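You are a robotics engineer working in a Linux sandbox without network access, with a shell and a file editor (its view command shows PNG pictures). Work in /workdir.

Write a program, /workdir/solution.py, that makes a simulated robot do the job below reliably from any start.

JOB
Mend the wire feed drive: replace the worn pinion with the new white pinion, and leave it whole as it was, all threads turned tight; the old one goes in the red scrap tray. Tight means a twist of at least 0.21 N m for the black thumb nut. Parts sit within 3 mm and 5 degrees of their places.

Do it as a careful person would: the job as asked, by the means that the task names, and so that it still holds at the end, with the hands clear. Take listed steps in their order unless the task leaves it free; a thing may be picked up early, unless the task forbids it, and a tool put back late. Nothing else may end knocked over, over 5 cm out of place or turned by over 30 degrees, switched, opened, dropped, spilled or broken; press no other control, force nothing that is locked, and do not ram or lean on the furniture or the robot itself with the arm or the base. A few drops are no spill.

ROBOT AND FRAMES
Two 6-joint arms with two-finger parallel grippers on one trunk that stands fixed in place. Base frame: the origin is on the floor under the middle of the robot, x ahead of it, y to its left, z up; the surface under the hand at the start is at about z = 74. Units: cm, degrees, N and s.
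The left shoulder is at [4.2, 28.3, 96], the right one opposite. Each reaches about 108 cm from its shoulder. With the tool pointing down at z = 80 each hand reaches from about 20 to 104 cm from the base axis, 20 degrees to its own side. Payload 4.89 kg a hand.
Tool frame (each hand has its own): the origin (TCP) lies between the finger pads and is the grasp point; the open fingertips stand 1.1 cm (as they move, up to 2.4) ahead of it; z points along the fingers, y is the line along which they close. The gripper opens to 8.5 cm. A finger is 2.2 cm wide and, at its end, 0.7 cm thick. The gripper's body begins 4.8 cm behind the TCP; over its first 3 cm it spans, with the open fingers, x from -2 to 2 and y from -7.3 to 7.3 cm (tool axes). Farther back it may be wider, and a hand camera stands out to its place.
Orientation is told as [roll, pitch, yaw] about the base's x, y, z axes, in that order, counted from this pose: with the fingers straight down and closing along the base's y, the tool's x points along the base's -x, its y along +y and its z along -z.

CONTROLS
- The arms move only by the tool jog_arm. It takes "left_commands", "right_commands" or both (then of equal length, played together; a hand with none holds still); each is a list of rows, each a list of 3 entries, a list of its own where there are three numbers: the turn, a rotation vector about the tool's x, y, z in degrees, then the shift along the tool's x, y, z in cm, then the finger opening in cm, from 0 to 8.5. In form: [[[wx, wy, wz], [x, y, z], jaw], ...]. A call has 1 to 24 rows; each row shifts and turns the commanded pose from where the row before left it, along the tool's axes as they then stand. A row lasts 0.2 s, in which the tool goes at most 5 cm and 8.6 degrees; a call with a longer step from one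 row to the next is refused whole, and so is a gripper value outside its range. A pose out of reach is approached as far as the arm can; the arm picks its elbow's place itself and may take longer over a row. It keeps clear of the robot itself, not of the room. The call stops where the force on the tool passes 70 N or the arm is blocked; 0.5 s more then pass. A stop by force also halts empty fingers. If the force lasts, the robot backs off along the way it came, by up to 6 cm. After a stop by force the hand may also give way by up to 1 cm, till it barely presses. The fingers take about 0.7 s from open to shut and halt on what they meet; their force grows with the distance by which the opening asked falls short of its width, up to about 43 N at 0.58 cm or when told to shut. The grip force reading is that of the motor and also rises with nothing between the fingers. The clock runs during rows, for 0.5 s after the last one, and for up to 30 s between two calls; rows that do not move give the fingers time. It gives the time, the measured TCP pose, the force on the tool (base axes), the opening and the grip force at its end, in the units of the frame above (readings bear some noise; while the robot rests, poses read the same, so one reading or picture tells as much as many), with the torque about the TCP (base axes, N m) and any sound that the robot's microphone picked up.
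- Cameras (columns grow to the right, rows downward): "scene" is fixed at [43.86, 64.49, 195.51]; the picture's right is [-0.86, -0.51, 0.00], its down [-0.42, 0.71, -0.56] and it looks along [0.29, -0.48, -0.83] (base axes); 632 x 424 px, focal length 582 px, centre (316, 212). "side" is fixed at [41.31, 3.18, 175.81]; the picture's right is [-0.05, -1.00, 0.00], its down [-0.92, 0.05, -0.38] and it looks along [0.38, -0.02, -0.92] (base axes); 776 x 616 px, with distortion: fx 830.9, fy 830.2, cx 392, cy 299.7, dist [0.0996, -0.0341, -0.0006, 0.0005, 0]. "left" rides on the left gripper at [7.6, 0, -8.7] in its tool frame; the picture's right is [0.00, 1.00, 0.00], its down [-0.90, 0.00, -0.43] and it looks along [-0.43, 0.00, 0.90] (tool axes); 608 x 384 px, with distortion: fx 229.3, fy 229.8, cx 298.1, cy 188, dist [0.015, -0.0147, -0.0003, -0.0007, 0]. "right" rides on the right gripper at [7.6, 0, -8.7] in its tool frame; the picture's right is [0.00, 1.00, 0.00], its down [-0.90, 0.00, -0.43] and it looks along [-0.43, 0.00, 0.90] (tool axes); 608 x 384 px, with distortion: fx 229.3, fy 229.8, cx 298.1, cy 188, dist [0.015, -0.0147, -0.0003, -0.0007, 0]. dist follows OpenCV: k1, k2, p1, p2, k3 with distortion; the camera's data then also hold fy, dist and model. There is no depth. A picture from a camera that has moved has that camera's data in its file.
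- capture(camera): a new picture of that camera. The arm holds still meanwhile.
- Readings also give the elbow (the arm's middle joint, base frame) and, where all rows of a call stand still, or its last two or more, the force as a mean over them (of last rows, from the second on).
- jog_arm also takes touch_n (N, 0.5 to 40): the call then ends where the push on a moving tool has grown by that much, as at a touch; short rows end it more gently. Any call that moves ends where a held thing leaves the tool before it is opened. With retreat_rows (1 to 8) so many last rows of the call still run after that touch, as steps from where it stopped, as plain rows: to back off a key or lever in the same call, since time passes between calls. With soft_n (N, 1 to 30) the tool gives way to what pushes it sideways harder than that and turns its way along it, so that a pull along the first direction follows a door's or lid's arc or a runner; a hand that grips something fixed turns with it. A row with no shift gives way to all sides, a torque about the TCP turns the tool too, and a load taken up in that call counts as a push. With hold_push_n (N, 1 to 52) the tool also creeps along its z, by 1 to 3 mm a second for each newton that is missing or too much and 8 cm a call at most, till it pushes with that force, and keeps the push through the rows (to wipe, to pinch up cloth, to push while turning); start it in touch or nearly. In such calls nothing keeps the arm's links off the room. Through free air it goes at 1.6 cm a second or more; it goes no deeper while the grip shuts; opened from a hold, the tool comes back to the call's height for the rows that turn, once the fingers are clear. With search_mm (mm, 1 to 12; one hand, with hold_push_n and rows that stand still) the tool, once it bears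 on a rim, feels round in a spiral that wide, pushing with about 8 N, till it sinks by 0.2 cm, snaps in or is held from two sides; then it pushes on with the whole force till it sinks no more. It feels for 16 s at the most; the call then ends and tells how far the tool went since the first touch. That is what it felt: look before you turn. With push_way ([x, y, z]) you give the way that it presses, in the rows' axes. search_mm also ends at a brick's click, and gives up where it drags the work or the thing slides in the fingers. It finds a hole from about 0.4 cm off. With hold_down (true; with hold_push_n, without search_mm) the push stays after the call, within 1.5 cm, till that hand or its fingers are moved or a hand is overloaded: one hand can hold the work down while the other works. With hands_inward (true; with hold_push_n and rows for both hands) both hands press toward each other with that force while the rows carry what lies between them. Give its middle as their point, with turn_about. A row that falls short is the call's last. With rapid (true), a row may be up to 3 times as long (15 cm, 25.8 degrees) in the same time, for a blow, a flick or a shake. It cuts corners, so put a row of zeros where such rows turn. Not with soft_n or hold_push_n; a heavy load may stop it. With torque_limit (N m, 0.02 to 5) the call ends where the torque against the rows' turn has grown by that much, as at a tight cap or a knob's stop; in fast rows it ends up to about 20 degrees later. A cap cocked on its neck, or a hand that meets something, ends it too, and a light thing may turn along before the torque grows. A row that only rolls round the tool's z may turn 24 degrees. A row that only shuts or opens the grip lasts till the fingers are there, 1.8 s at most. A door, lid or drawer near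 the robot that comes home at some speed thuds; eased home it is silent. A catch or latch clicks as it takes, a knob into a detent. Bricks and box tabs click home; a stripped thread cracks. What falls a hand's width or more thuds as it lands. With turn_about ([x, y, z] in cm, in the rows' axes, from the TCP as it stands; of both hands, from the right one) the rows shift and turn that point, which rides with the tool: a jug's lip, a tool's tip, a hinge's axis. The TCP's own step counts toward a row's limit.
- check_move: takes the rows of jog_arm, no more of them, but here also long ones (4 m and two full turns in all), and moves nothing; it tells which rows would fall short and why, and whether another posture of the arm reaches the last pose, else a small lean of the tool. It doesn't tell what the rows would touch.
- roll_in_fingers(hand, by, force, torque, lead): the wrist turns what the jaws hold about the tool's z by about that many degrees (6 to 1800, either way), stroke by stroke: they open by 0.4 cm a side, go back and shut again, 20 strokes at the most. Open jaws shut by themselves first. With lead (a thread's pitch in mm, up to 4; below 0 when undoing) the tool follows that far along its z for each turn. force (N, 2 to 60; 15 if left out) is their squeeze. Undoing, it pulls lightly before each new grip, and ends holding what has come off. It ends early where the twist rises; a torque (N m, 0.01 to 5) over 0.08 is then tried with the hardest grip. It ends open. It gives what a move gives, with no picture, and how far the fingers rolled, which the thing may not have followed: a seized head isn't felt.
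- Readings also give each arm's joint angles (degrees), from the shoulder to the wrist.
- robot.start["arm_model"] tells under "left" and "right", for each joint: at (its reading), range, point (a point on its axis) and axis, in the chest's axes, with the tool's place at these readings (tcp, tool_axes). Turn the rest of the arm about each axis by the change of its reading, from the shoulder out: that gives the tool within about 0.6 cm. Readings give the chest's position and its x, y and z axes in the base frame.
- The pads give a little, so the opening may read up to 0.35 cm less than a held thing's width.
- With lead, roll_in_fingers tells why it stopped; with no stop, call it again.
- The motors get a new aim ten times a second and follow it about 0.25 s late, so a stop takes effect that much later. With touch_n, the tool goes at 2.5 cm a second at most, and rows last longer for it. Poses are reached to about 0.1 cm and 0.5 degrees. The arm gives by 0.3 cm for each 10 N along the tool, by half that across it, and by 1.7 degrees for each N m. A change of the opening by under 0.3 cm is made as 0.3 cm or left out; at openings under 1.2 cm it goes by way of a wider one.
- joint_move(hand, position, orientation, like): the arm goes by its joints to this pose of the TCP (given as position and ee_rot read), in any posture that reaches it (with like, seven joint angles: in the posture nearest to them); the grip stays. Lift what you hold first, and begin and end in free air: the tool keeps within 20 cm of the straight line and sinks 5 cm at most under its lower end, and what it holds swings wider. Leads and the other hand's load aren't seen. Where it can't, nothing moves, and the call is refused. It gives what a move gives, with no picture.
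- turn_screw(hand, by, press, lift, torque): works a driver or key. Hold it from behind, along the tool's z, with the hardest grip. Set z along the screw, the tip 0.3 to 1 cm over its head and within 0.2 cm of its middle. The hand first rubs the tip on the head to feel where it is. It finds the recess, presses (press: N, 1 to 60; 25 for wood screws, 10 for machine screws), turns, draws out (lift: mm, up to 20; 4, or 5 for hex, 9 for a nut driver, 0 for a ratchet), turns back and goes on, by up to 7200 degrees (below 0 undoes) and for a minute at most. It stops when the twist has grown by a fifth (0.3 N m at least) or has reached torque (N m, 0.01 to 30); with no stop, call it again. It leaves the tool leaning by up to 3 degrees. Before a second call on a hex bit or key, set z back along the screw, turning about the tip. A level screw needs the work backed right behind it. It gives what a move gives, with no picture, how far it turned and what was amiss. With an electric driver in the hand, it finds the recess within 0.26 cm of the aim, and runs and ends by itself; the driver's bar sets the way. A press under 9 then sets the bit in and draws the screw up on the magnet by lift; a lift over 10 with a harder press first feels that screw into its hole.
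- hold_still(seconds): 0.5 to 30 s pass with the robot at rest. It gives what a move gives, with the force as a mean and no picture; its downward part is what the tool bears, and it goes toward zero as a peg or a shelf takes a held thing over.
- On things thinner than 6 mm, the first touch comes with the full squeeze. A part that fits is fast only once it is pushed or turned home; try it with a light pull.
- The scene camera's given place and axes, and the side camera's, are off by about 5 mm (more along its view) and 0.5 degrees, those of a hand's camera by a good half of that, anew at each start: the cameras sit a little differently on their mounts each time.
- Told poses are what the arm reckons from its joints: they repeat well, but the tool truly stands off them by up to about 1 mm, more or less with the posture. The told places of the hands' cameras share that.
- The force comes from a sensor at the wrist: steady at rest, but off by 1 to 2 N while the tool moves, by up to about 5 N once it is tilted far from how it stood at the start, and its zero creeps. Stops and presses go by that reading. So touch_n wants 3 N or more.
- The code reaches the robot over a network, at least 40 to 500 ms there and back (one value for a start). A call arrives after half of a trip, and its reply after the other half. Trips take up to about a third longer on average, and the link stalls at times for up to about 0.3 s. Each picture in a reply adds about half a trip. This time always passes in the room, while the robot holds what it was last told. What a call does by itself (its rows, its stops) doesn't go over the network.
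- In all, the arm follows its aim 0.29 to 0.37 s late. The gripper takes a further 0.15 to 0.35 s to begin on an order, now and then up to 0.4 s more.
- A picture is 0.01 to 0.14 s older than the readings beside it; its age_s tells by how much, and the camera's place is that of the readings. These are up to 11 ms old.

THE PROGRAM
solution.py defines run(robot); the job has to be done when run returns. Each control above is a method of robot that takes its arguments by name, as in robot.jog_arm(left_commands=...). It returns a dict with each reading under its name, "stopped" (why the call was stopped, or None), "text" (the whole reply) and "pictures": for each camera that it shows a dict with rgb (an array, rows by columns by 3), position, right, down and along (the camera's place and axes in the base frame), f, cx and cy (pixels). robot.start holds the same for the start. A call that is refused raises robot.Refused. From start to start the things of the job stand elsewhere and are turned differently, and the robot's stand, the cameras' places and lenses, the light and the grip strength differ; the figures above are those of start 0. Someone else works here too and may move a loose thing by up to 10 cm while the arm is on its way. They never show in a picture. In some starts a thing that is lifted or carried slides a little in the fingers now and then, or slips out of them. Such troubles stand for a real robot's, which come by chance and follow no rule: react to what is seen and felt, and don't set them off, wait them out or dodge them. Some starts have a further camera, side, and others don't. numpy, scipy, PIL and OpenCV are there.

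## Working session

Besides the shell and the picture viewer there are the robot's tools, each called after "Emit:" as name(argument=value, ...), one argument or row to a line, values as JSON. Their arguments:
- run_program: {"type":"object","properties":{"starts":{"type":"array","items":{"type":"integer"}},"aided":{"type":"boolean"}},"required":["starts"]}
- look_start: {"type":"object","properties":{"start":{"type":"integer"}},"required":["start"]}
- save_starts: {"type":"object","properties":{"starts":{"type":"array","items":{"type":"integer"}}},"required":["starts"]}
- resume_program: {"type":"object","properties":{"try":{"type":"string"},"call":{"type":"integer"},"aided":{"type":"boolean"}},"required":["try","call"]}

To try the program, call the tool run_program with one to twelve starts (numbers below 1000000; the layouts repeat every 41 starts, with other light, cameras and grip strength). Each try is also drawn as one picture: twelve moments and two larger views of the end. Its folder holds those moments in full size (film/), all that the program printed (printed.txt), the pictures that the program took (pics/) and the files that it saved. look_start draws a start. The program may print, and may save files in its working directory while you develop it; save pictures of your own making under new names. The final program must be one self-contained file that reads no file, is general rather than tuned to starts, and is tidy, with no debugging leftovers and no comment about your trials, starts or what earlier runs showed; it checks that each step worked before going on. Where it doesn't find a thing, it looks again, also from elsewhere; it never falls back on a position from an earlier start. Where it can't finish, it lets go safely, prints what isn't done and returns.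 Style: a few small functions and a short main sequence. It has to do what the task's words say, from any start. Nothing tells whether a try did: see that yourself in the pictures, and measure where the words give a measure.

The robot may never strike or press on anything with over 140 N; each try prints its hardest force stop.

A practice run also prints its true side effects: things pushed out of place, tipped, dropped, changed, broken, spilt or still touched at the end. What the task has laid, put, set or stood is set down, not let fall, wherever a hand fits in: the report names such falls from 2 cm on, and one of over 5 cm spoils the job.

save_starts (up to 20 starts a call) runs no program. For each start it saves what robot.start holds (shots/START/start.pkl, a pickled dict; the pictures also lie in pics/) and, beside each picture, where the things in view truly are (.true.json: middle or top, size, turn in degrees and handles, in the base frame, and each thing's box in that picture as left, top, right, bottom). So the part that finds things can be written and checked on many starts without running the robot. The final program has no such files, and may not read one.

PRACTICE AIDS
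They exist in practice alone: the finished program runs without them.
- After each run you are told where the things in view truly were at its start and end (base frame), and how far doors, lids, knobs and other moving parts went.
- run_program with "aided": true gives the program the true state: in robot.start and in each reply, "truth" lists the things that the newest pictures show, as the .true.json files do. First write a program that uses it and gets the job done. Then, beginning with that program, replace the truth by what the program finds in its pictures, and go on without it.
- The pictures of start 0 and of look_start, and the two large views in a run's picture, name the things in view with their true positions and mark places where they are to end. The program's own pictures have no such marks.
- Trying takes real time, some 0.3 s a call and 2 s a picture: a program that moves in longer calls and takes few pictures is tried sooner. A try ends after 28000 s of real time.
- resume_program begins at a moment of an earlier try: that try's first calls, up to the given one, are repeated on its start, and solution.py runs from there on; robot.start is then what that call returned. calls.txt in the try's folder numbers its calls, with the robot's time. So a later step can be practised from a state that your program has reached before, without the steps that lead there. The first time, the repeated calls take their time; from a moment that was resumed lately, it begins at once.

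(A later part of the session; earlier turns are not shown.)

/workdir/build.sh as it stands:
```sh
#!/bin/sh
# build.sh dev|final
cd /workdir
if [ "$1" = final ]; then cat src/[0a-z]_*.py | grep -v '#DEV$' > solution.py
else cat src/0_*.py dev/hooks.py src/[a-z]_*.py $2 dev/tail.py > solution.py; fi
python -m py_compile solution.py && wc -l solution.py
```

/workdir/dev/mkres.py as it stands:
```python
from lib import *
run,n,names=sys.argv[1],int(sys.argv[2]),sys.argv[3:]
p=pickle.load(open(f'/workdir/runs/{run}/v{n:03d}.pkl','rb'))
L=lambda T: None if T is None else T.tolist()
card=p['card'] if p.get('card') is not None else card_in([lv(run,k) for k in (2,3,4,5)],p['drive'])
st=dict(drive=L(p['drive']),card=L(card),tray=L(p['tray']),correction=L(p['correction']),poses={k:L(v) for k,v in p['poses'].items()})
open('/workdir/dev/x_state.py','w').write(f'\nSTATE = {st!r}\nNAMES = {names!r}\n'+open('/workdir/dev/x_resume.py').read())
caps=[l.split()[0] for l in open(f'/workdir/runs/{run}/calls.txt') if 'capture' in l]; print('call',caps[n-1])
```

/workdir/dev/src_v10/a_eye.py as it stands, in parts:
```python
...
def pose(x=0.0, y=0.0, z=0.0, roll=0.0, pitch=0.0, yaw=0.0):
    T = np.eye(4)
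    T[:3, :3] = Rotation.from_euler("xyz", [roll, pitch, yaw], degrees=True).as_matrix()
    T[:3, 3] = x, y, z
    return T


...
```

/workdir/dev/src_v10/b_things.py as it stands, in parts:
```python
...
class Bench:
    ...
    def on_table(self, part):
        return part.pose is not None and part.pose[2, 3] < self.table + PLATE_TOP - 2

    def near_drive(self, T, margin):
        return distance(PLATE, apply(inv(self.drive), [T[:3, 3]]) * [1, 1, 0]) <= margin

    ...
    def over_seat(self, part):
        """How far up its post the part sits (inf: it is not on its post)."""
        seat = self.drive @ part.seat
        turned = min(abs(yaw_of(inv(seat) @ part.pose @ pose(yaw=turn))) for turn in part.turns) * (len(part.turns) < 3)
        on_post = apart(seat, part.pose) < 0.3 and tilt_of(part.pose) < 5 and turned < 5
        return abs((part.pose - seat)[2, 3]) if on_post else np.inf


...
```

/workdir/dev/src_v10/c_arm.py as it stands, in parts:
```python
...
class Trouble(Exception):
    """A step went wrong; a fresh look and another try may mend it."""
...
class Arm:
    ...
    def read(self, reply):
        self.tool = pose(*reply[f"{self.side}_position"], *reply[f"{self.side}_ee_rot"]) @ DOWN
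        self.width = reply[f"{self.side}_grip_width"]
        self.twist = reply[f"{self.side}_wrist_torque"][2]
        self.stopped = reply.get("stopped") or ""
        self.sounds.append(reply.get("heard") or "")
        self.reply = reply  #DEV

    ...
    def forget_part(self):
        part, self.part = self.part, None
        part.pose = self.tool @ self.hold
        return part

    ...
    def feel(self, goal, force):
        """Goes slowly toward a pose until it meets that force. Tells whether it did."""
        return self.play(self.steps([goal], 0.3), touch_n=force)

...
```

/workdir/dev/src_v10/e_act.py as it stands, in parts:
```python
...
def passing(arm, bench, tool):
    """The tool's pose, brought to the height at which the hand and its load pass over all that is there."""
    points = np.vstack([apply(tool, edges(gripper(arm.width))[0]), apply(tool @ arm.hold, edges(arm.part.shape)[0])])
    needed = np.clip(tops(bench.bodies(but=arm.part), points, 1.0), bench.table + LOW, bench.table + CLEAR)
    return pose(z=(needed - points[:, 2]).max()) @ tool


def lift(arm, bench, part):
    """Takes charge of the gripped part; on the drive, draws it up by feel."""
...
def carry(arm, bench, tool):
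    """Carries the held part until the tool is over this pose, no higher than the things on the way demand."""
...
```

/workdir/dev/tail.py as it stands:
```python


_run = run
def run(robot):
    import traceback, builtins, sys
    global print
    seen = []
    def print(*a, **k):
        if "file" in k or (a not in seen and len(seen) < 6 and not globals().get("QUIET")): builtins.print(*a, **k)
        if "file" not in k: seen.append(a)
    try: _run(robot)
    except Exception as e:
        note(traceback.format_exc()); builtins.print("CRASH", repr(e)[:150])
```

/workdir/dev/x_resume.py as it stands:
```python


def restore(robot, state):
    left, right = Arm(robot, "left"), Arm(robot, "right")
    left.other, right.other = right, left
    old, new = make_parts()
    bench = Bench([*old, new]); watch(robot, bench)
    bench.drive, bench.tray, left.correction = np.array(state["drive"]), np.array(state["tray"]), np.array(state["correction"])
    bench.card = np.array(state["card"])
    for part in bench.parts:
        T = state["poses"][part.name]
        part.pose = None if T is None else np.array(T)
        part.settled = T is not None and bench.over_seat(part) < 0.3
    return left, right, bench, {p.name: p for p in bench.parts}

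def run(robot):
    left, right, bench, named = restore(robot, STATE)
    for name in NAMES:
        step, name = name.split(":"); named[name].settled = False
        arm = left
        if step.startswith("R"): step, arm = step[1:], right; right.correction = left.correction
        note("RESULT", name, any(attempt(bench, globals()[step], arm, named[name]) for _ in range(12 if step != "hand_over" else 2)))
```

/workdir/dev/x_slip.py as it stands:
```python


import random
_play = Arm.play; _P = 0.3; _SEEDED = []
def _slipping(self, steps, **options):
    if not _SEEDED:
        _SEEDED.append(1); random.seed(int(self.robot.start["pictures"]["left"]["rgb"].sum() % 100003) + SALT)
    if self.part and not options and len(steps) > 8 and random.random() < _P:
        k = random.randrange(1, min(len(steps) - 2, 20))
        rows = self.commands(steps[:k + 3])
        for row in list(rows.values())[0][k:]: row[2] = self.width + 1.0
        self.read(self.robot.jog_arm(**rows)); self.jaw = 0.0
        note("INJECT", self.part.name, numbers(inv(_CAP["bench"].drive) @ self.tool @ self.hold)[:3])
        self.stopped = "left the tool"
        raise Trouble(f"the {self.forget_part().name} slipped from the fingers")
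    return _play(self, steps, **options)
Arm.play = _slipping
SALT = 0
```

```bash
cd /workdir; awk '$1>=860 && $1<=1000' runs/041_start261/log.txt | cut -c1-170 | head -70;  awk '$1>=1245 && $1<=1290' runs/041_start261/log.txt | cut -c1-170 | head -70
```

```text
 869.6       . l [ 57.61  12.5   80.79  -0.1  -30.    27.6 ] w 4.83 F [-0.8, -1.0, 0.9] T 0.1   
 873.7       . l [ 59.49  13.49  77.09  -0.1  -30.    27.6 ] w 4.83 F [-1.2, -1.5, 1.2] T 0.1 {'touch_n': 8}  
 876.0       . l [ 59.48  13.5   77.09  -0.1  -30.    27.6 ] w 2.4 F [-1.5, -1.4, 0.9] T 0.13   
 881.0       . l [50.82 26.54 80.97  0.1  59.9  90.4 ] w 2.4 F [1.5, -0.9, -0.9] T -0.21   
 885.4       . l [50.85 26.61 76.58  0.4  60.1  90.5 ] w 2.4 F [2.7, -1.5, 0.3] T -0.3 {'touch_n': 4} stopped in row 18 (left hand): the force on the tool changed 
 885.4 set down left feed roller height 0.08
 887.0       . l [50.85 26.61 76.58  0.4  60.1  90.  ] w 3.48 F [2.9, -1.1, 0.0] T -0.37   
 888.7       . l [50.81 29.17 78.06  0.1  60.1  89.8 ] w 3.48 F [2.6, -1.6, 0.4] T -0.33   
 888.7 == put_on ['left feed roller']
 894.9       . l [50.13 30.97 84.03  0.1   0.1   0.2 ] w 8.52 F [-1.1, -0.5, 0.2] T 0.05   
 894.9 view 64
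 897.5       . l [50.04 20.96 83.98  0.1   0.1   0.2 ] w 8.52 F [-0.1, 0.5, 0.5] T 0.07   
 897.5 view 65
 897.5   guess left feed roller score 87 found 0.62 n 49 colour 0.39 tilt 90 [-22.4   16.05   1.96   0.31  90.     0.  ] of 8
 897.5   guess left feed roller score -30 found 0.28 n -7 colour 0.34 tilt 180 [-21.54  16.02   2.43 180.     0.   179.89] of 8
 897.5   guess left feed roller score -36 found 0.26 n 0 colour 0.33 tilt 128 [-20.71  16.15   2.42 180.    52.     9.53] of 8
 897.5   guess truth steel feed roller [-21.26  16.03   1.9 ] yaw -90.0 tilt 90
 897.5   guess truth steel feed roller [-13.97   9.92   1.2 ] yaw -90.0 tilt 0
 905.8       . l [59.96  9.99 99.65 -0.   -0.2  -0.3 ] w 8.52 F [-0.5, 0.0, -0.5] T 0.04   
 905.8 view 66
 909.2       . l [74.01 27.1  99.41  0.   -0.1   0.2 ] w 8.52 F [-0.4, -0.8, -0.9] T 0.05   
 909.2 view 67
 914.6       . l [ 72.07 -10.11  84.09   0.    -0.1    0.2 ] w 8.52 F [-0.9, -0.4, 0.2] T 0.05   
 914.6 view 68
 917.2       . l [ 71.94 -19.99  84.03  -0.2    0.3   -0.3 ] w 8.52 F [-0.3, -1.0, 0.3] T 0.03   
 917.2 view 69
 917.2   guess truth steel feed roller [-21.26  16.03   1.9 ] yaw -90.0 tilt 90
 917.2   guess truth steel feed roller [-13.97   9.92   1.2 ] yaw -90.0 tilt 0
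 917.2 unreachable [ 78. -20.  84.   0.   0.   0.] left hand would fall short: row 1 (row 1: joint 3 at its end (1 is at the shoulder); short by 4.1 cm and 0.0 degrees; n
 921.7       . l [77.94 -9.96 91.54  0.1  -0.1   0.1 ] w 8.52 F [0.1, -0.7, -0.1] T 0.03   
 921.7 view 70
 923.7       . l [ 77.9  -12.85  91.43   0.    -0.4    0.1 ] w 8.52 F [-0.2, -0.1, -0.4] T 0.05   
 923.7 view 71
 923.7   guess left feed roller score -34 found 0.25 n -11 colour 0.89 tilt 0 [-0.02  3.2   7.84  0.    0.    0.  ] of 1
 923.7   guess truth steel feed roller [-21.26  16.03   1.9 ] yaw -90.0 tilt 90
 923.7   guess truth steel feed roller [-13.97   9.92   1.2 ] yaw -90.0 tilt 0
 927.4       . l [74.09 -6.93 99.54 -0.   -0.2   0.1 ] w 8.52 F [0.0, -0.9, -0.4] T 0.06   
 927.4 view 72
 931.8       . l [48.05 25.9  99.59 -0.2   0.1   0.2 ] w 8.52 F [0.0, -0.7, -0.4] T 0.02   
 931.8 view 73
 936.0       . l [44.95 23.01 84.02 -0.2   0.1   0.1 ] w 8.52 F [-1.2, -0.6, -0.5] T 0.07   
 936.0 view 74
 938.7       . l [44.99 13.06 83.92  0.3   0.3  -0.3 ] w 8.52 F [-0.2, 0.8, 0.0] T 0.04   
 938.7 view 75
 938.7   guess left feed roller score -40 found 0.34 n -20 colour 0.09 tilt 73 [-30.29   5.83   2.99  58.46  55.82  62.73] of 16
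 938.7   guess left feed roller score -52 found 0.25 n -21 colour 0.09 tilt 114 [-27.05   4.83   3.43 171.6   65.75  -9.98] of 16
 938.7   guess left feed roller score -67 found 0.09 n -22 colour 0.04 tilt 146 [ -26.19    4.      3.68 -164.65   30.22  179.95] of 16
 938.7   guess truth steel feed roller [-21.26  16.03   1.9 ] yaw -90.0 tilt 90
 938.7   guess truth steel feed roller [-13.97   9.92   1.2 ] yaw -90.0 tilt 0
 952.2       . l [44.98 16.98 84.05 -0.1  -0.3   0.1 ] w 8.52 F [0.1, -0.3, 0.0] T 0.04   
 952.2 view 76
 954.8       . l [45.01  6.98 83.92 -0.1   0.1   0.2 ] w 8.52 F [-1.1, -0.2, 0.2] T 0.05   
 954.8 view 77
 954.8   guess left feed roller score -46 found 0.37 n -33 colour 0.09 tilt 73 [-30.86   1.91   2.7   59.04  56.07  63.51] of 16
 954.8   guess left feed roller score -56 found 0.22 n -22 colour 0.11 tilt 113 [-27.09   0.54   3.4  172.13  66.96 -10.4 ] of 16
 954.8   guess left feed roller score -59 found 0.21 n -27 colour 0.08 tilt 153 [ -28.52    6.87    3.58 -174.36   26.35 -142.32] of 16
 954.8   guess truth steel feed roller [-21.26  16.03   1.9 ] yaw -90.0 tilt 90
 954.8   guess truth steel feed roller [-13.97   9.92   1.2 ] yaw -90.0 tilt 0
 967.9       . l [48.05 -6.15 99.49  0.1   0.1   0.2 ] w 8.52 F [0.0, 0.0, -0.5] T 0.05   
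 967.9 view 78
 973.0       . l [62.29 45.89 99.64  0.1  -0.2  -0.4 ] w 8.52 F [-0.2, -0.9, -0.3] T 0.03   
 973.0 view 79
 978.9       . l [ 62.48 -23.96  99.54   0.1    0.2    0.2 ] w 8.52 F [-0.2, 0.4, 0.2] T 0.06   
 978.9 view 80
 983.0       . l [79.99 10.1  99.45 -0.4   0.    0.2 ] w 8.52 F [-0.7, -1.3, 0.4] T 0.05   
 983.0 view 81
 986.4       . l [68.96 26.   91.58  0.2   0.    0.2 ] w 8.52 F [0.1, -0.5, 0.2] T 0.02   
 986.4 view 82
 989.0       . l [68.95 15.97 91.44  0.3  -0.    0.2 ] w 8.52 F [-0.4, -0.2, -0.3] T 0.06   
 989.0 view 83
1249.3       . r [47.84 28.96 84.07  0.   -0.1   0.1 ] w 8.52 F [-0.6, -0.2, -0.3] T -0.02   
1249.3 view 114
1252.0       . r [48.02 18.97 83.98  0.   -0.1   0.1 ] w 8.52 F [-0.4, 0.1, -1.1] T -0.03   
1252.0 view 115
1252.0   guess left feed roller score 112 found 0.76 n 58 colour 0.35 tilt 90 [-22.41  16.08   1.96   0.25  90.     0.  ] of 8
1252.0   guess left feed roller score 11 found 0.44 n 8 colour 0.30 tilt 128 [-22.25  16.08   2.41 180.    52.   178.26] of 8
1252.0   guess left feed roller score -9 found 0.36 n 1 colour 0.31 tilt 180 [-21.55  16.06   2.43 180.     0.   179.89] of 8
1252.0   guess truth steel feed roller [-21.26  16.03   1.9 ] yaw -90.0 tilt 90
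1252.0   guess truth steel feed roller [-13.97   9.92   1.2 ] yaw -90.0 tilt 0
1260.2       . r [74.15 -7.07 99.4   0.   -0.1   0.1 ] w 8.52 F [-1.0, 0.4, -0.7] T -0.02   
1260.2 view 116
1263.3       . r [74.04 13.76 99.37  0.2   0.    0.1 ] w 8.52 F [-0.2, -1.0, -0.6] T -0.01   
1263.3 view 117
1267.4       . r [48.17 -5.99 99.6   0.2   0.    0.1 ] w 8.52 F [-0.1, 0.5, -0.4] T -0.02   
1267.4 view 118
1273.1       . r [48.08 34.97 83.83 -0.2   0.1   0.1 ] w 8.52 F [-0.7, -0.1, 0.0] T -0.01   
1273.1 view 119
1275.7       . r [47.94 24.94 84.    0.    0.1  -0.4 ] w 8.52 F [-0.5, -0.3, -0.6] T -0.01   
1275.7 view 120
1275.7   guess left feed roller score 128 found 0.79 n 64 colour 0.44 tilt 90 [-22.44  16.08   1.97   0.66  90.     0.  ] of 8
1275.7   guess left feed roller score -3 found 0.37 n 8 colour 0.39 tilt 128 [-20.76  16.06   2.42 180.    52.    -0.59] of 8
1275.7   guess left feed roller score -14 found 0.34 n -4 colour 0.39 tilt 180 [-21.52  16.06   2.43 180.     0.   179.89] of 8
1275.7   guess truth steel feed roller [-21.26  16.03   1.9 ] yaw -90.0 tilt 90
1275.7   guess truth steel feed roller [-13.97   9.92   1.2 ] yaw -90.0 tilt 0
1283.0       . r [46.56 31.12 83.98 -0.   -0.2   0.1 ] w 8.52 F [-0.7, 0.0, -0.5] T -0.01   
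1283.0 view 121
1285.7       . r [46.62 21.01 84.07 -0.    0.1   0.1 ] w 8.52 F [-0.4, 0.7, -0.8] T -0.02   
1285.7 view 122
1285.7   guess left feed roller score 118 found 0.76 n 60 colour 0.41 tilt 90 [-22.4   16.08   1.96   0.19  90.     0.  ] of 8
1285.7   guess left feed roller score 16 found 0.45 n 10 colour 0.37 tilt 128 [ -22.21   16.01    2.42  180.     52.   -176.81] of 8
1285.7   guess left feed roller score -9 found 0.35 n -2 colour 0.54 tilt 128 [-19.44  15.77   2.42 180.    52.    16.56] of 8
1285.7   guess truth steel feed roller [-21.26  16.03   1.9 ] yaw -90.0 tilt 90
1285.7   guess truth steel feed roller [-13.97   9.92   1.2 ] yaw -90.0 tilt 0
1285.7 found left feed roller [-22.4   16.08   1.96   0.19  90.     0.  ] tilt 90
```

```bash
cd /workdir; cat > dev/t30.py <<'E'
import glob,re,numpy as np
rows=[]
for f in sorted(glob.glob('/workdir/runs/0[2-4]*/log.txt')):
    L=open(f).read().split('\n')
    for i,l in enumerate(L):
        m=re.search(r'^\s*([\d.]+)\s+guess (.*) score (-?\d+) found ([\d.]+) n (-?\d+) colour ([\d.]+) tilt (\d+) \[(.*)\]',l)
        if not m or ' guess ' in L[i-1] and 'truth' not in L[i-1]: continue
        name=m[2]; p=np.array(m[8].split(),float)
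        tr=[]
        for k in L[i+1:i+9]:
            t=re.search(r'guess truth (.*) \[(.*)\] yaw (\S+) tilt (\d+)',k)
            if t and k.split()[0]==m[1] and name.split()[-1] in t[1]: tr.append(np.array(t[2].split(),float))
        d=min([np.linalg.norm((t-p[:3])[:2]) for t in tr],default=-1)
        rows.append((f.split('/')[3],float(m[1]),name,int(m[3]),float(m[4]),float(m[6]),int(m[7]),d,p[2]))
print(len(rows))
for r in sorted(rows,key=lambda r:(r[2].split()[-1],r[5])):
    if r[3]>0 and r[5]<0.55: print('%s t%.0f %-18s score %4d found %.2f colour %.2f tilt %3d dist %.1f z %.1f'%r)
E
python dev/t30.py; ls runs/041_start261/pics | sed -n 64,66p; cat dev/see.py | head -30
```

```text
2896
041_start261 t731 wire guide         score   95 found 0.78 colour 0.53 tilt   0 dist 0.7 z -0.0
033_start238 t367 right thumb nut    score   31 found 0.63 colour 0.07 tilt 180 dist 14.4 z 1.6
028_start228 t807 left thumb nut     score    4 found 0.52 colour 0.09 tilt 111 dist 39.9 z 2.6
034_start241 t1344 right thumb nut    score    5 found 0.57 colour 0.14 tilt 146 dist 8.3 z 9.8
034_start249 t909 left thumb nut     score   14 found 0.54 colour 0.34 tilt  56 dist 0.8 z 0.8
024_start222 t305 white pinion       score    4 found 0.72 colour 0.00 tilt   0 dist 0.1 z 7.2
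034_start243 t446 white pinion       score    2 found 0.71 colour 0.00 tilt   0 dist 0.1 z 7.2
034_start248 t539 white pinion       score    1 found 0.74 colour 0.04 tilt   0 dist 0.0 z 7.1
034_start242 t8198 right feed roller  score    2 found 0.32 colour 0.28 tilt 128 dist 20.9 z 2.4
034_start242 t9605 right feed roller  score    2 found 0.32 colour 0.28 tilt 128 dist 20.9 z 2.4
034_start242 t7241 right feed roller  score    3 found 0.31 colour 0.33 tilt 128 dist 20.7 z 2.4
034_start242 t8667 right feed roller  score    1 found 0.30 colour 0.33 tilt 128 dist 20.7 z 2.4
034_start242 t10104 right feed roller  score    2 found 0.31 colour 0.33 tilt 128 dist 20.7 z 2.4
034_start242 t11533 right feed roller  score    1 found 0.30 colour 0.33 tilt 128 dist 20.7 z 2.4
041_start261 t1252 left feed roller   score  112 found 0.76 colour 0.35 tilt  90 dist 1.2 z 2.0
034_start242 t10684 right feed roller  score    2 found 0.36 colour 0.38 tilt  99 dist 6.6 z 9.3
041_start261 t898 left feed roller   score   87 found 0.62 colour 0.39 tilt  90 dist 1.1 z 2.0
034_start242 t8759 right feed roller  score    7 found 0.36 colour 0.40 tilt  99 dist 7.9 z 9.4
034_start242 t11625 right feed roller  score    1 found 0.33 colour 0.40 tilt  99 dist 7.7 z 9.3
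041_start261 t1286 left feed roller   score  118 found 0.76 colour 0.41 tilt  90 dist 1.1 z 2.0
041_start261 t1276 left feed roller   score  128 found 0.79 colour 0.44 tilt  90 dist 1.2 z 2.0
024_start222 t383 left feed roller   score   55 found 0.59 colour 0.46 tilt 128 dist 1.0 z 2.4
041_start264 t424 left feed roller   score  108 found 0.62 colour 0.53 tilt 128 dist 1.0 z 2.4
034_start247 t454 left feed roller   score   44 found 0.56 colour 0.54 tilt 128 dist 0.9 z 2.4
1099_right.png
109_left.json
109_left.png
from lib import *
import lib
# see.py run n name : re-run the recogniser on views n-1,n and draw the best guesses
run,n,name=sys.argv[1],int(sys.argv[2]),sys.argv[3]
b=bench_at(run,n); p=b.named[name]; views=[lv(run,n-1),lv(run,n)]
ranks=[]; lib.show_ranks=lambda r,*a: ranks.extend(r)
near=(views[0].tool+views[1].tool)/2
T=lib.part_in(views,b,p,near); ranks.sort(key=lambda r:-r[0]); ims=[]
for r in ranks[:int(sys.argv[4]) if len(sys.argv)>4 else 2]:
    print('s%.0f/%.0f f%.2f u%.0f c%.2f-%.2f t%.0f'%(r[0],r[6],r[1],r[2],r[3],r[5],tilt_of(r[4])), numbers(inv(b.drive)@r[4]).round(2))
    for v in views:
        c=around(v,r[4],36); ims+=[overlay(v,[],c,4,gain=1.3),overlay(v,[(p.shape,r[4])],c,4,b.bodies(but=p),gain=1.3)]
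tile(ims,4,'/workdir/v/a.png')
```

```bash
cd /workdir/dev; python see.py 041_start261 65 'left feed roller' 1; sed -n 1,60p lib.py
```

```text
s87/196 f0.62 u50 c0.39-0.00 t90 [-22.4   16.05   1.96   0.31  90.     0.  ]
import sys,glob,pickle,os,json
os.environ['OMP_NUM_THREADS']='1'; os.environ['OPENBLAS_NUM_THREADS']='1'
sys.path.insert(0,'/workdir/dev')
for _f in sorted(glob.glob('/workdir/src/[0a-y]_*.py')): exec(compile(open(_f).read(),_f,'exec'))
np.set_printoptions(precision=3,suppress=True,linewidth=200)
def load(f, corr=np.eye(4)):
    p=pickle.load(open(f,'rb')); T=np.eye(4); T[:3,:3]=p['R']; T[:3,3]=p['p']
    v=View(p,T,p['width'],corr); v.truth=p.get('truth'); v.name=f; return v
def overlay(v, bodies, crop=None, sc=4, others=(), gain=1, text=''):
    im=np.clip(v.rgb*gain,0,255).astype(np.uint8)
    x0,y0,x1,y1=crop or (0,0,im.shape[1],im.shape[0])
    im=cv2.resize(im[y0:y1,x0:x1],None,fx=sc,fy=sc,interpolation=cv2.INTER_CUBIC)
    for k,(shape,T) in enumerate(bodies):
        pts=v.outline(shape,T,[b for j,b in enumerate(bodies) if j!=k]+list(others))[0]
        for u in v.project(apply(T,pts)): cv2.circle(im,(int(round((u[0]-x0+.5)*sc-.5)),int(round((u[1]-y0+.5)*sc-.5))),1,(255,0,255),-1)
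    cv2.putText(im,text,(3,14),0,.45,(255,255,0))
    return im
def around(v,T,r=40):
    c=np.clip(v.project(apply(T,[[0,0,1]]))[0].astype(int),r,v.size-r); return (c[0]-r,c[1]-r,c[0]+r,c[1]+r)
def tile(ims, cols, out):
    h=max(i.shape[0] for i in ims); w=max(i.shape[1] for i in ims)
    M=np.zeros((-(-len(ims)//cols)*h,cols*w,3),np.uint8)
    for k,i in enumerate(ims): M[(k//cols)*h:(k//cols)*h+i.shape[0],(k%cols)*w:(k%cols)*w+i.shape[1]]=i
    cv2.imwrite(out,M[...,::-1])
def labels(v):
    im=np.full(v.rgb.shape,(255,0,255),np.uint8)
    for k,c in dict(mat=(0,110,0),steel=(128,128,128),black=(0,0,0),white=(255,255,255),red=(255,0,0),brass=(255,220,0),brown=(150,70,0),blue=(0,0,255)).items(): im[v.colours[k]]=c
    return im
VERBOSE=[True]
def note(*a):
    if VERBOSE[0]: print(*a)
def lv(run,n):
    p=pickle.load(open(f'/workdir/runs/{run}/v{n:03d}.pkl','rb')); p['rgb']=cv2.imdecode(p['jpg'],1)
    v=View(p,p['tool'],p['width'],p['correction']); v.tool=p['tool']; v.name=f'{run}/{n}'; return v

def show_ranks(ranks, bench, part):
    if not VERBOSE[0]: return
    ranks.sort(key=lambda r: -r[0]); seen = []
    for score, f, n, c, T, *_ in ranks:
        key = (round(tilt_of(T) / 20), *np.round(T[:2, 3] / 4))
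        if key not in seen and len(seen) < 4:
            seen.append(key); print("  guess", part.name, "score %.0f found %.2f n %d colour %.2f tilt %.0f" % (score, f, n, c, tilt_of(T)), numbers(inv(bench.drive) @ T).round(2), "of", len(ranks))
def bench_at(run,n):
    p=pickle.load(open(f'/workdir/runs/{run}/v{n:03d}.pkl','rb'))
    old,new=make_parts(); b=Bench([*old,new]); b.drive=p['drive']; b.tray=p['tray']; b.card=p['card'] if p.get('card') is not None else b.drive@pose(18)
    for q in b.parts: q.pose=p['poses'][q.name]
    b.truth=p['truth']; b.named={q.name:q for q in b.parts}
    return b
RANKS=[]<sys>:0: UserWarning: Gimbal lock detected. Setting third angle to zero since it is not possible to uniquely determine all angles.
```

View /workdir/v/a.png

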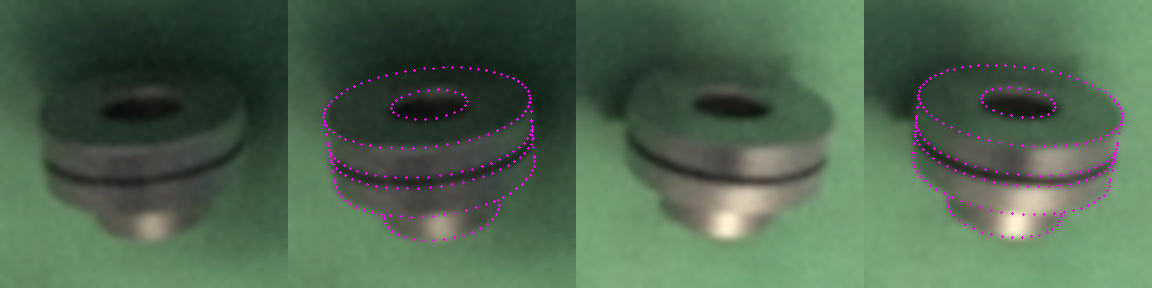

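```bash
cd /workdir; grep -n "inner.mean() > 0.4" -B4 -A2 src/d_find.py; grep -n "def lift" -A9 src/e_act.py
```

```text
185-    inner, outer = (np.concatenate([[0], *each]) for each in zip(*colours))
186-    support = sum(view.support(part.shape, T, others, np.zeros((1, 2)))[0] for view in views)
187-    score = found + support - 0.5 * sought + 0.6 * np.sqrt(len(inner)) * (inner.mean() - outer.mean())
188-    RANKS.append((score * trust, found / sought, support, inner.mean(), T, outer.mean(), sought))  #DEV
189:    return score * trust * (inner.mean() > 0.4), T
190-
191-
83:def lift(arm, bench, part):
84-    """Takes charge of the gripped part; on the drive, draws it up by feel."""
85-    force = 30 if bench.over_seat(part) < 1.5 else 10
86-    arm.part, arm.least_width, part.settled = part, arm.width - 0.8, False
87-    if bench.near_drive(part.pose, 2) and arm.feel(passing(arm, bench, arm.tool), force):
88-        raise Trouble(f"the {arm.forget_part().name} does not come off")
89-    part.misses = ()
90-
91-
92-def carry(arm, bench, tool):
```

```bash
cd /workdir; python - <<'E'
p='src/d_find.py'; s=open(p).read()
old='''    return score * trust * (inner.mean() > 0.4), T
'''
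new='''    least_colour = 0.2 if score > 35 else 0.4   # bright metal can look like the mat, so a clear outline needs less
    return score * trust * (inner.mean() > least_colour), T
'''
assert old in s; open(p,'w').write(s.replace(old,new))
p='src/e_act.py'; s=open(p).read()
old='''    """Takes charge of the gripped part; on the drive, draws it up by feel."""
    force = 30 if bench.over_seat(part) < 1.5 else 10
    arm.part, arm.least_width, part.settled = part, arm.width - 0.8, False
    if bench.near_drive(part.pose, 2) and arm.feel(passing(arm, bench, arm.tool), force):
        raise'''
new='''    """Takes charge of the gripped part; on the drive, draws it up by feel, and puts it back if it catches."""
    start, force = arm.tool, 30 if bench.over_seat(part) < 1.5 else 10
    arm.part, arm.least_width, part.settled = part, arm.width - 0.8, False
    if bench.near_drive(part.pose, 2) and arm.feel(passing(arm, bench, start), force):
        arm.feel(start, 15)
        raise'''
assert old in s; open(p,'w').write(s.replace(old,new))
E
grep -n "does not come off" runs/0[2-4]*/log.txt | cut -c1-170; grep -n "def feel" -A4 src/c_arm.py
```

```text
runs/024_start222/log.txt:698:1065.0 TROUBLE the left feed roller does not come off [ -6.55   5.49   7.08  -0.1  -15.2   -0.12]
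runs/033_start233/log.txt:411: 634.5 TROUBLE the wire guide does not come off [  2.58   1.2   10.49   0.9    0.   -11.48]
runs/034_start248/log.txt:545: 869.6 TROUBLE the wire guide does not come off [ -7.47  -3.48   6.22  -0.1  -29.8  -20.07]
runs/039_start256/log.txt:876:1309.4 TROUBLE the left thumb nut does not come off [ -6.49   7.88   6.87  -0.1  -14.7    0.21]
runs/041_start266/log.txt:425: 727.2 TROUBLE the wire guide does not come off [ -7.63  -1.98   7.61  -0.1  -29.2  -19.13]
91:    def feel(self, goal, force):
92-        """Goes slowly toward a pose until it meets that force. Tells whether it did."""
93-        return self.play(self.steps([goal], 0.3), touch_n=force)
94-
95-    def spin(self, degrees, sink=0.0, per_row=24.0, **options):
```

```bash
cd /workdir; python - <<'E'
p='src/e_act.py'; s=open(p).read()
a=s.index('def lift('); b=s.index('def carry(')
new='''def lift(arm, bench, part):
    """Takes charge of the gripped part. At the drive, draws it up by feel, and puts it back if it catches."""
    arm.part, arm.least_width, part.settled = part, arm.width - 0.8, False
    start, top = arm.tool, passing(arm, bench, arm.tool)
    if bench.on_table(part):    # back the way the hand came, out from under the plate's edge
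        top = start @ pose(z=(top - start)[2, 3] / start[2, 2])
    if bench.near_drive(part.pose, 2) and arm.feel(top, 30 if bench.over_seat(part) < 1.5 else 10):
        arm.feel(start, 15)
        raise Trouble(f"the {arm.forget_part().name} does not come off")
    part.misses = ()


'''
open(p,'w').write(s[:a]+new+s[b:])
E
grep -n "view" runs/041_start266/log.txt | awk '$2>660 && $2<690' ; cd dev; python mkres.py 041_start266 50 'put_on:wire guide'
```

```text
401: 669.1 view 53
403: 671.3 view 54
409: 674.0 view 55
411: 676.1 view 56
418: 682.8 view 57
call 283
```

```bash
cd /workdir/dev; python mkres.py 041_start266 55 'put_on:wire guide'; cd ..; ./build.sh dev dev/x_state.py
```

```text
call 304
1314 solution.py
```

Emit:
resume_program(
  try="041_start266",
  call=304,
  aided=true,
)

```text
start 266: the program ran to its end; ended at 775 s after 36 calls; force stops 0; side effects: none; picture: runs/042_start266/film.png
truly, at the start (base frame, cm): white pinion middle [67.8, 32.8, 74.9], turned 103.0 degrees; brass wire guide middle [74.9, 5.0, 83.1], turned -90.0 degrees; red bearing bar middle [72.0, 5.0, 84.9], turned -90.0 degrees; steel feed roller middle [72.0, 8.2, 83.1], turned -90.0 degrees; steel feed roller middle [72.0, 1.8, 83.1], turned -90.0 degrees; black thumb nut middle [72.0, 8.2, 86.2], turned -90.0 degrees; black thumb nut middle [72.0, 1.8, 86.2], turned -90.0 degrees; worn pinion middle [72.0, 5.0, 82.0], turned -90.0 degrees; scrap top [75.0, -27.0, 74.4], turned -90.0 degrees; red scrap tray middle [75.0, -27.0, 75.5], turned -90.0 degrees
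truly, at the end (base frame, cm): white pinion middle [72.0, 5.0, 82.0], turned 99.0 degrees; brass wire guide middle [74.8, 5.0, 83.1], turned -90.0 degrees; red bearing bar middle [58.0, -1.1, 74.5], turned -90.0 degrees; steel feed roller middle [61.3, 5.4, 75.2], turned -87.0 degrees; steel feed roller middle [47.9, 16.8, 75.2], turned -90.0 degrees; blue pinion cap middle [72.0, 5.0, 83.6], turned -91.0 degrees; black thumb nut middle [44.0, 8.9, 74.8], turned 135.0 degrees; black thumb nut middle [52.1, 9.0, 74.8], turned 138.0 degrees; worn pinion middle [58.1, -13.1, 74.9], turned -90.0 degrees; scrap top [75.0, -27.0, 74.4], turned -90.0 degrees; leaflet middle [101.9, 6.1, 87.3], turned -87.0 degrees; red scrap tray middle [75.0, -27.0, 75.5], turned -90.0 degrees
```

```bash
cd /workdir; grep -v "guess\|view" runs/042_start266/log.txt | cut -c1-190 | head -70
```

```text
   0.0 == put_on ['wire guide']
 675.7       . l [65.85  7.55 91.58  0.    0.    0.1 ] w 8.48 F [0.2, 0.6, 0.0] T 0.01   
 677.9       . l [65.79 -2.55 91.47  0.3   0.1  -0.2 ] w 8.48 F [0.0, 1.3, -0.6] T 0.0   
 677.9 found wire guide [ -6.2   -2.5    2.39 180.   -48.   160.86] tilt 132
 683.5       . l [56.01  5.04 99.44 -0.2   0.2   0.2 ] w 8.48 F [0.5, 0.7, -0.3] T -0.02   
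 683.5 turn up wire guide 85 [ 64.49   2.97  76.81   0.   -30.   -19.01] 1.8 [ 0.  0.  0. -0. 60. 90.]
 705.1       . l [ 58.22   5.12  88.4    0.2  -30.   -19.  ] w 2.89 F [0.7, -0.6, -0.5] T 0.04   
 710.7       . l [ 61.66   3.97  82.2    0.2  -30.   -19.  ] w 2.89 F [0.5, -0.8, -0.4] T 0.05 {'touch_n': 8}  
 715.7       . l [ 64.62   2.93  76.77   0.2  -30.   -19.  ] w 2.89 F [0.3, -0.7, -0.3] T 0.06 {'touch_n': 8}  
 717.1       . l [ 64.62   2.94  76.79   0.2  -30.1  -19.  ] w 1.81 F [0.3, -0.6, 0.2] T 0.05   
 722.8       . l [ 61.29   4.08  82.79   0.2  -30.   -19.  ] w 1.81 F [0.7, -0.7, -1.0] T 0.04 {'touch_n': 10}  
 725.2       . l [ 60.24   4.45  84.79   0.2  -30.   -19.  ] w 1.81 F [0.5, -0.4, -1.3] T 0.02 {'touch_n': 10}  
 730.9       . l [50.02  1.41 81.29 -0.8  60.1  88.9 ] w 1.81 F [-0.6, 1.9, -0.3] T 0.08   
 735.0       . l [50.01  1.35 77.07 -0.2  60.2  89.8 ] w 1.81 F [-1.0, 1.5, 0.8] T 0.16 {'touch_n': 4} stopped in row 17 (left hand): the force on the tool changed 
 735.0 set down wire guide height 0.09
 736.4       . l [50.    1.35 77.08  0.3  59.7  90.2 ] w 2.92 F [-1.1, 1.1, 0.8] T 0.14   
 737.8       . l [50.    4.01 78.59  0.2  59.9  90.2 ] w 2.92 F [-1.1, 1.1, 0.2] T 0.12   
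 737.8 == put_on ['wire guide']
 743.4       . l [50.    5.91 84.01 -0.1   0.    0.2 ] w 8.48 F [0.7, 1.0, -0.1] T 0.01   
 745.6       . l [50.02 -3.98 83.98  0.2   0.1  -0.2 ] w 8.48 F [0.8, 0.9, -0.6] T -0.02   
 745.6 found wire guide [-22.01  -4.17  -0.01   0.     0.    89.91] tilt 0
 753.8       . l [49.97  0.82 79.71  0.2   0.   90.  ] w 2.89 F [0.5, 0.9, 0.3] T 0.01   
 756.7       . l [50.1   0.82 77.05  0.2   0.   90.  ] w 2.89 F [0.4, 0.9, 0.0] T 0.01 {'touch_n': 8}  
 758.1       . l [50.09  0.83 77.08 -0.4   0.2  90.  ] w 1.81 F [0.8, 0.6, 0.8] T 0.0   
 763.6       . l [75.52  5.09 88.26  0.2  -0.1   0.3 ] w 1.81 F [0.0, 0.5, -1.3] T -0.01   
 767.2       . l [75.52  5.   85.09 -0.3   0.2   0.3 ] w 1.81 F [0.8, 0.6, 0.9] T -0.01 {'touch_n': 8} stopped in row 14 (left hand): the force on the tool changed 
 767.2 insert wire guide (np.float64(0.0), np.float64(0.0)) height 0.03 
 768.7       . l [75.45  5.13 85.1  -0.3   0.2   0.3 ] w 2.92 F [0.7, 0.7, 0.5] T 0.01   
 770.3       . l [75.48  5.06 91.51 -0.3   0.1   0.3 ] w 2.92 F [0.9, 1.2, -0.3] T -0.01   
 770.3 == put_on ['wire guide']
 772.5       . l [75.51 10.07 91.51  0.1   0.3  -0.1 ] w 8.53 F [1.0, 0.7, -0.5] T -0.02   
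 774.8       . l [75.44 -0.01 91.52  0.3  -0.1  -0.1 ] w 8.53 F [1.0, 1.3, -0.3] T 0.0   
 774.8 found wire guide [3.38 0.02 8.   0.   0.   0.32] tilt 0
 774.8 RESULT wire guide True
```

```bash
cd /workdir; rm -rf dev/src_v11; cp -r src dev/src_v11; ./build.sh dev dev/x_slip.py
```

```text
1307 solution.py
```

Emit:
run_program(
  starts=[269,270,271,272,273,274,275,276],
  aided=true,
)

```text
start 269: the program ran to its end; ended at 930 s after 462 calls; force stops 0; side effects: none; picture: runs/043_start269/film.png
truly, at the start (base frame, cm): white pinion middle [89.8, 25.9, 74.9], turned -119.0 degrees; brass wire guide middle [84.8, 0.0, 83.1], turned -90.0 degrees; red bearing bar middle [82.0, 0.0, 84.9], turned -90.0 degrees; steel feed roller middle [82.0, 3.2, 83.1], turned -90.0 degrees; steel feed roller middle [82.0, -3.2, 83.1], turned -90.0 degrees; black thumb nut middle [82.0, 3.2, 86.2], turned -90.0 degrees; black thumb nut middle [82.0, -3.2, 86.2], turned -90.0 degrees; worn pinion middle [82.0, 0.0, 82.0], turned -90.0 degrees; scrap top [85.0, -32.0, 74.4], turned -90.0 degrees
truly, at the end (base frame, cm): white pinion middle [82.0, 0.0, 82.0], turned -43.0 degrees; brass wire guide middle [73.9, -3.4, 77.6], turned -87.0 degrees; red bearing bar middle [58.3, 3.8, 74.5], turned -91.0 degrees; steel feed roller middle [66.1, 14.0, 75.2], turned -90.0 degrees; steel feed roller middle [74.1, -4.5, 75.2], turned -89.0 degrees; blue pinion cap middle [82.0, 0.0, 83.6], turned -31.0 degrees; black thumb nut middle [66.3, 3.8, 74.8], turned 76.0 degrees; black thumb nut middle [74.1, -0.7, 74.8], turned -66.0 degrees; worn pinion middle [60.7, -6.6, 74.9], turned -89.0 degrees; scrap top [85.0, -32.0, 74.4], turned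 -90.0 degrees
the right thumb nut slipped from the fingers
the left thumb nut slipped from the fingers
the bearing bar slipped from the fingers
the right feed roller slipped from the fingers
the cap slipped from the fingers
the worn pinion slipped from the fingers

start 270: the program ran to its end; ended at 1360 s after 644 calls; force stops 0; side effects: none; picture: runs/043_start270/film.png
truly, at the start (base frame, cm): white pinion middle [86.7, 14.6, 74.9], turned -147.0 degrees; brass wire guide middle [84.8, 0.0, 83.1], turned -90.0 degrees; red bearing bar middle [82.0, 0.0, 84.9], turned -90.0 degrees; steel feed roller middle [82.0, 3.2, 83.1], turned -90.0 degrees; steel feed roller middle [82.0, -3.2, 83.1], turned -90.0 degrees; black thumb nut middle [82.0, 3.2, 86.2], turned -90.0 degrees; black thumb nut middle [82.0, -3.2, 86.2], turned -90.0 degrees; worn pinion middle [82.0, 0.0, 82.0], turned -90.0 degrees; scrap top [85.0, -32.0, 74.4], turned -90.0 degrees; red scrap tray middle [85.0, -32.0, 75.5], turned -90.0 degrees
truly, at the end (base frame, cm): white pinion middle [82.0, 0.0, 82.0], turned 31.0 degrees; brass wire guide middle [84.8, 0.0, 83.1], turned -90.0 degrees; red bearing bar middle [82.0, 0.0, 84.9], turned -90.0 degrees; steel feed roller middle [82.0, 3.2, 83.1], turned -90.0 degrees; steel feed roller middle [82.0, -3.2, 83.1], turned 9.0 degrees; black thumb nut middle [82.0, 3.2, 86.2], turned 110.0 degrees; black thumb nut middle [82.0, -3.2, 86.2], turned 177.0 degrees; worn pinion middle [84.7, -32.1, 75.3], turned -83.0 degrees; scrap top [85.0, -32.0, 74.4], turned -90.0 degrees; red scrap tray middle [85.0, -32.0, 75.5], turned -90.0 degrees
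the right feed roller slipped from the fingers
the worn pinion slipped from the fingers
the wire guide slipped from the fingers
the wire guide slipped from the fingers
the wire guide slipped from the fingers
the right thumb nut slipped from the fingers

start 271: the program ran to its end; ended at 1664 s after 730 calls; force stops 0; side effects: none; picture: runs/043_start271/film.png
truly, at the start (base frame, cm): white pinion middle [79.1, -1.4, 74.9], turned 23.0 degrees; brass wire guide middle [79.9, 15.0, 83.1], turned -90.0 degrees; red bearing bar middle [77.0, 15.0, 84.9], turned -90.0 degrees; steel feed roller middle [77.0, 18.2, 83.1], turned -90.0 degrees; steel feed roller middle [77.0, 11.8, 83.1], turned -90.0 degrees; black thumb nut middle [77.0, 18.2, 86.2], turned -90.0 degrees; black thumb nut middle [77.0, 11.8, 86.2], turned -90.0 degrees; worn pinion middle [77.0, 15.0, 82.0], turned -90.0 degrees; scrap top [80.0, -17.0, 74.4], turned -90.0 degrees; red scrap tray middle [80.0, -17.0, 75.5], turned -90.0 degrees
truly, at the end (base frame, cm): white pinion middle [77.0, 14.9, 82.0], turned -114.0 degrees; brass wire guide middle [79.8, 15.0, 83.1], turned -90.0 degrees; red bearing bar middle [77.0, 15.0, 84.9], turned -90.0 degrees; steel feed roller middle [77.0, 18.2, 83.1], turned -125.0 degrees; steel feed roller middle [77.0, 11.8, 83.1], turned -90.0 degrees; black thumb nut middle [77.0, 18.2, 86.2], turned 111.0 degrees; black thumb nut middle [77.0, 11.8, 86.2], turned -64.0 degrees; worn pinion middle [79.6, -17.1, 75.3], turned -31.0 degrees; scrap top [80.0, -17.0, 74.4], turned -90.0 degrees; red scrap tray middle [80.0, -17.0, 75.5], turned -90.0 degrees
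the right thumb nut slipped from the fingers
the right thumb nut slipped from the fingers
the bearing bar slipped from the fingers
the bearing bar slipped from the fingers
the right feed roller slipped from the fingers
the left feed roller slipped from the fingers

start 272: the program ran to its end; ended at 1822 s after 948 calls; force stops 0; side effects: none; picture: runs/043_start272/film.png
truly, at the start (base frame, cm): white pinion middle [65.4, 25.0, 74.9], turned -176.0 degrees; brass wire guide middle [74.9, 5.0, 83.1], turned -90.0 degrees; red bearing bar middle [72.0, 5.0, 84.9], turned -90.0 degrees; steel feed roller middle [72.0, 8.2, 83.1], turned -90.0 degrees; steel feed roller middle [72.0, 1.8, 83.1], turned -90.0 degrees; black thumb nut middle [72.0, 8.2, 86.2], turned -90.0 degrees; black thumb nut middle [72.0, 1.8, 86.2], turned -90.0 degrees; worn pinion middle [72.0, 5.0, 82.0], turned -90.0 degrees; scrap top [75.0, -27.0, 74.4], turned -90.0 degrees
truly, at the end (base frame, cm): white pinion middle [72.0, 5.0, 82.0], turned 174.0 degrees; brass wire guide middle [74.9, 5.0, 83.1], turned -90.0 degrees; red bearing bar middle [72.0, 5.0, 84.9], turned -90.0 degrees; steel feed roller middle [72.0, 8.2, 83.1], turned -88.0 degrees; steel feed roller middle [72.0, 1.8, 83.1], turned -90.0 degrees; black thumb nut middle [72.0, 8.2, 86.2], turned 108.0 degrees; black thumb nut middle [72.0, 1.8, 86.2], turned 118.0 degrees; worn pinion middle [74.7, -27.2, 75.3], turned -90.0 degrees; scrap top [75.0, -27.0, 74.4], turned -90.0 degrees
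the cap slipped from the fingers
the left feed roller slipped from the fingers
the right thumb nut slipped from the fingers
the left hand did not find the right thumb nut
the right thumb nut does not come off
the right thumb nut does not come off

start 273: the program ran to its end; ended at 1239 s after 536 calls; force stops 0; side effects: none; picture: runs/043_start273/film.png
truly, at the start (base frame, cm): white pinion middle [83.0, 21.5, 74.9], turned 179.0 degrees; brass wire guide middle [79.8, 0.0, 83.1], turned -90.0 degrees; red bearing bar middle [77.0, 0.0, 84.9], turned -90.0 degrees; steel feed roller middle [77.0, 3.2, 83.1], turned -90.0 degrees; steel feed roller middle [77.0, -3.2, 83.1], turned -90.0 degrees; black thumb nut middle [77.0, 3.2, 86.2], turned -90.0 degrees; black thumb nut middle [77.0, -3.2, 86.2], turned -90.0 degrees; worn pinion middle [77.0, 0.0, 82.0], turned -90.0 degrees; scrap top [80.0, -32.0, 74.4], turned -90.0 degrees; red scrap tray middle [80.0, -32.0, 75.5], turned -90.0 degrees
truly, at the end (base frame, cm): white pinion middle [83.0, 21.5, 74.9], turned 179.0 degrees; brass wire guide middle [79.8, 0.0, 83.1], turned -90.0 degrees; red bearing bar middle [77.0, 0.0, 84.9], turned -90.0 degrees; steel feed roller middle [77.0, 3.2, 83.1], turned -90.0 degrees; steel feed roller middle [77.0, -3.2, 83.1], turned -90.0 degrees; blue pinion cap middle [77.0, 0.0, 83.6], turned -90.0 degrees; black thumb nut middle [77.0, 3.2, 86.9], turned -81.0 degrees; black thumb nut middle [77.0, -3.2, 86.9], turned -86.0 degrees; worn pinion middle [77.0, 0.0, 82.0], turned -90.0 degrees; scrap top [80.0, -32.0, 74.4], turned -90.0 degrees; red scrap tray middle [80.0, -32.0, 75.5], turned -90.0 degrees
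there is no bare place on the table
there is no bare place on the table
there is no bare place on the table
there is no bare place on the table
there is no bare place on the table
there is no bare place on the table

start 274: the program ran to its end; ended at 1251 s after 554 calls; force stops 0; side effects: none; picture: runs/043_start274/film.png
truly, at the start (base frame, cm): white pinion middle [81.4, 0.3, 74.9], turned -83.0 degrees; brass wire guide middle [89.8, 15.0, 83.1], turned -90.0 degrees; red bearing bar middle [87.0, 15.0, 84.9], turned -90.0 degrees; steel feed roller middle [87.0, 18.2, 83.1], turned -90.0 degrees; steel feed roller middle [87.0, 11.8, 83.1], turned -90.0 degrees; black thumb nut middle [87.0, 18.2, 86.2], turned -90.0 degrees; black thumb nut middle [87.0, 11.8, 86.2], turned -90.0 degrees; worn pinion middle [87.0, 15.0, 82.0], turned -90.0 degrees; scrap top [90.0, -17.0, 74.4], turned -90.0 degrees
truly, at the end (base frame, cm): white pinion middle [87.0, 15.0, 82.0], turned -90.0 degrees; brass wire guide middle [89.8, 15.0, 83.1], turned -90.0 degrees; red bearing bar middle [87.0, 15.0, 84.9], turned -90.0 degrees; steel feed roller middle [87.0, 18.2, 83.1], turned -90.0 degrees; steel feed roller middle [87.0, 11.8, 83.1], turned -90.0 degrees; black thumb nut middle [87.0, 18.2, 86.2], turned 68.0 degrees; black thumb nut middle [87.0, 11.8, 86.2], turned 110.0 degrees; worn pinion middle [89.8, -16.9, 75.3], turned -89.0 degrees; scrap top [90.0, -17.0, 74.4], turned -90.0 degrees
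the left thumb nut slipped from the fingers
the cap slipped from the fingers
the cap slipped from the fingers

start 275: the program ran to its end; ended at 1787 s after 774 calls; force stops 0; side effects: none; picture: runs/043_start275/film.png
truly, at the start (base frame, cm): white pinion middle [74.0, 7.4, 74.9], turned -51.0 degrees; brass wire guide middle [89.9, 10.0, 83.1], turned -90.0 degrees; red bearing bar middle [87.0, 10.0, 84.9], turned -90.0 degrees; steel feed roller middle [87.0, 13.2, 83.1], turned -90.0 degrees; steel feed roller middle [87.0, 6.8, 83.1], turned -90.0 degrees; black thumb nut middle [87.0, 13.2, 86.2], turned -90.0 degrees; black thumb nut middle [87.0, 6.8, 86.2], turned -90.0 degrees; worn pinion middle [87.0, 10.0, 82.0], turned -90.0 degrees; scrap top [90.0, -22.0, 74.4], turned -90.0 degrees
truly, at the end (base frame, cm): white pinion middle [87.0, 10.0, 82.0], turned -67.0 degrees; brass wire guide middle [89.9, 10.0, 83.1], turned -90.0 degrees; red bearing bar middle [87.1, 10.0, 84.9], turned 90.0 degrees; steel feed roller middle [87.0, 13.2, 83.1], turned -90.0 degrees; steel feed roller middle [87.0, 6.8, 83.1], turned 180.0 degrees; black thumb nut middle [87.0, 13.2, 86.2], turned -125.0 degrees; black thumb nut middle [87.0, 6.8, 86.2], turned -172.0 degrees; worn pinion middle [89.9, -22.1, 75.3], turned -91.0 degrees; scrap top [90.0, -22.0, 74.4], turned -90.0 degrees
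the left thumb nut slipped from the fingers
the bearing bar slipped from the fingers
the fingers missed the white pinion
the cap slipped from the fingers
the cap slipped from the fingers
the right feed roller slipped from the fingers

start 276: the program ran to its end; ended at 1931 s after 854 calls; force stops 0; side effects: none; picture: runs/043_start276/film.png
truly, at the start (base frame, cm): white pinion middle [58.9, 18.7, 74.9], turned -154.0 degrees; brass wire guide middle [79.8, 15.0, 83.1], turned -90.0 degrees; red bearing bar middle [77.0, 15.0, 84.9], turned -90.0 degrees; steel feed roller middle [77.0, 18.2, 83.1], turned -90.0 degrees; steel feed roller middle [77.0, 11.8, 83.1], turned -90.0 degrees; black thumb nut middle [77.0, 18.2, 86.2], turned -90.0 degrees; black thumb nut middle [77.0, 11.8, 86.2], turned -90.0 degrees; worn pinion middle [77.0, 15.0, 82.0], turned -90.0 degrees; scrap top [80.0, -17.0, 74.4], turned -90.0 degrees
truly, at the end (base frame, cm): white pinion middle [77.0, 15.0, 82.0], turned -162.0 degrees; brass wire guide middle [79.8, 15.0, 83.1], turned -90.0 degrees; red bearing bar middle [77.0, 15.0, 84.9], turned -90.0 degrees; steel feed roller middle [77.0, 18.2, 83.1], turned 161.0 degrees; steel feed roller middle [77.0, 11.8, 83.1], turned -31.0 degrees; black thumb nut middle [77.0, 18.2, 86.2], turned -112.0 degrees; black thumb nut middle [77.0, 11.8, 86.2], turned 3.0 degrees; worn pinion middle [79.7, -17.1, 75.3], turned -85.0 degrees; scrap top [80.0, -17.0, 74.4], turned -90.0 degrees
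the right feed roller slipped from the fingers
the fingers missed the wire guide
the wire guide slipped from the fingers
the left feed roller slipped from the fingers
the left feed roller slipped from the fingers
the left feed roller slipped from the fingers
```

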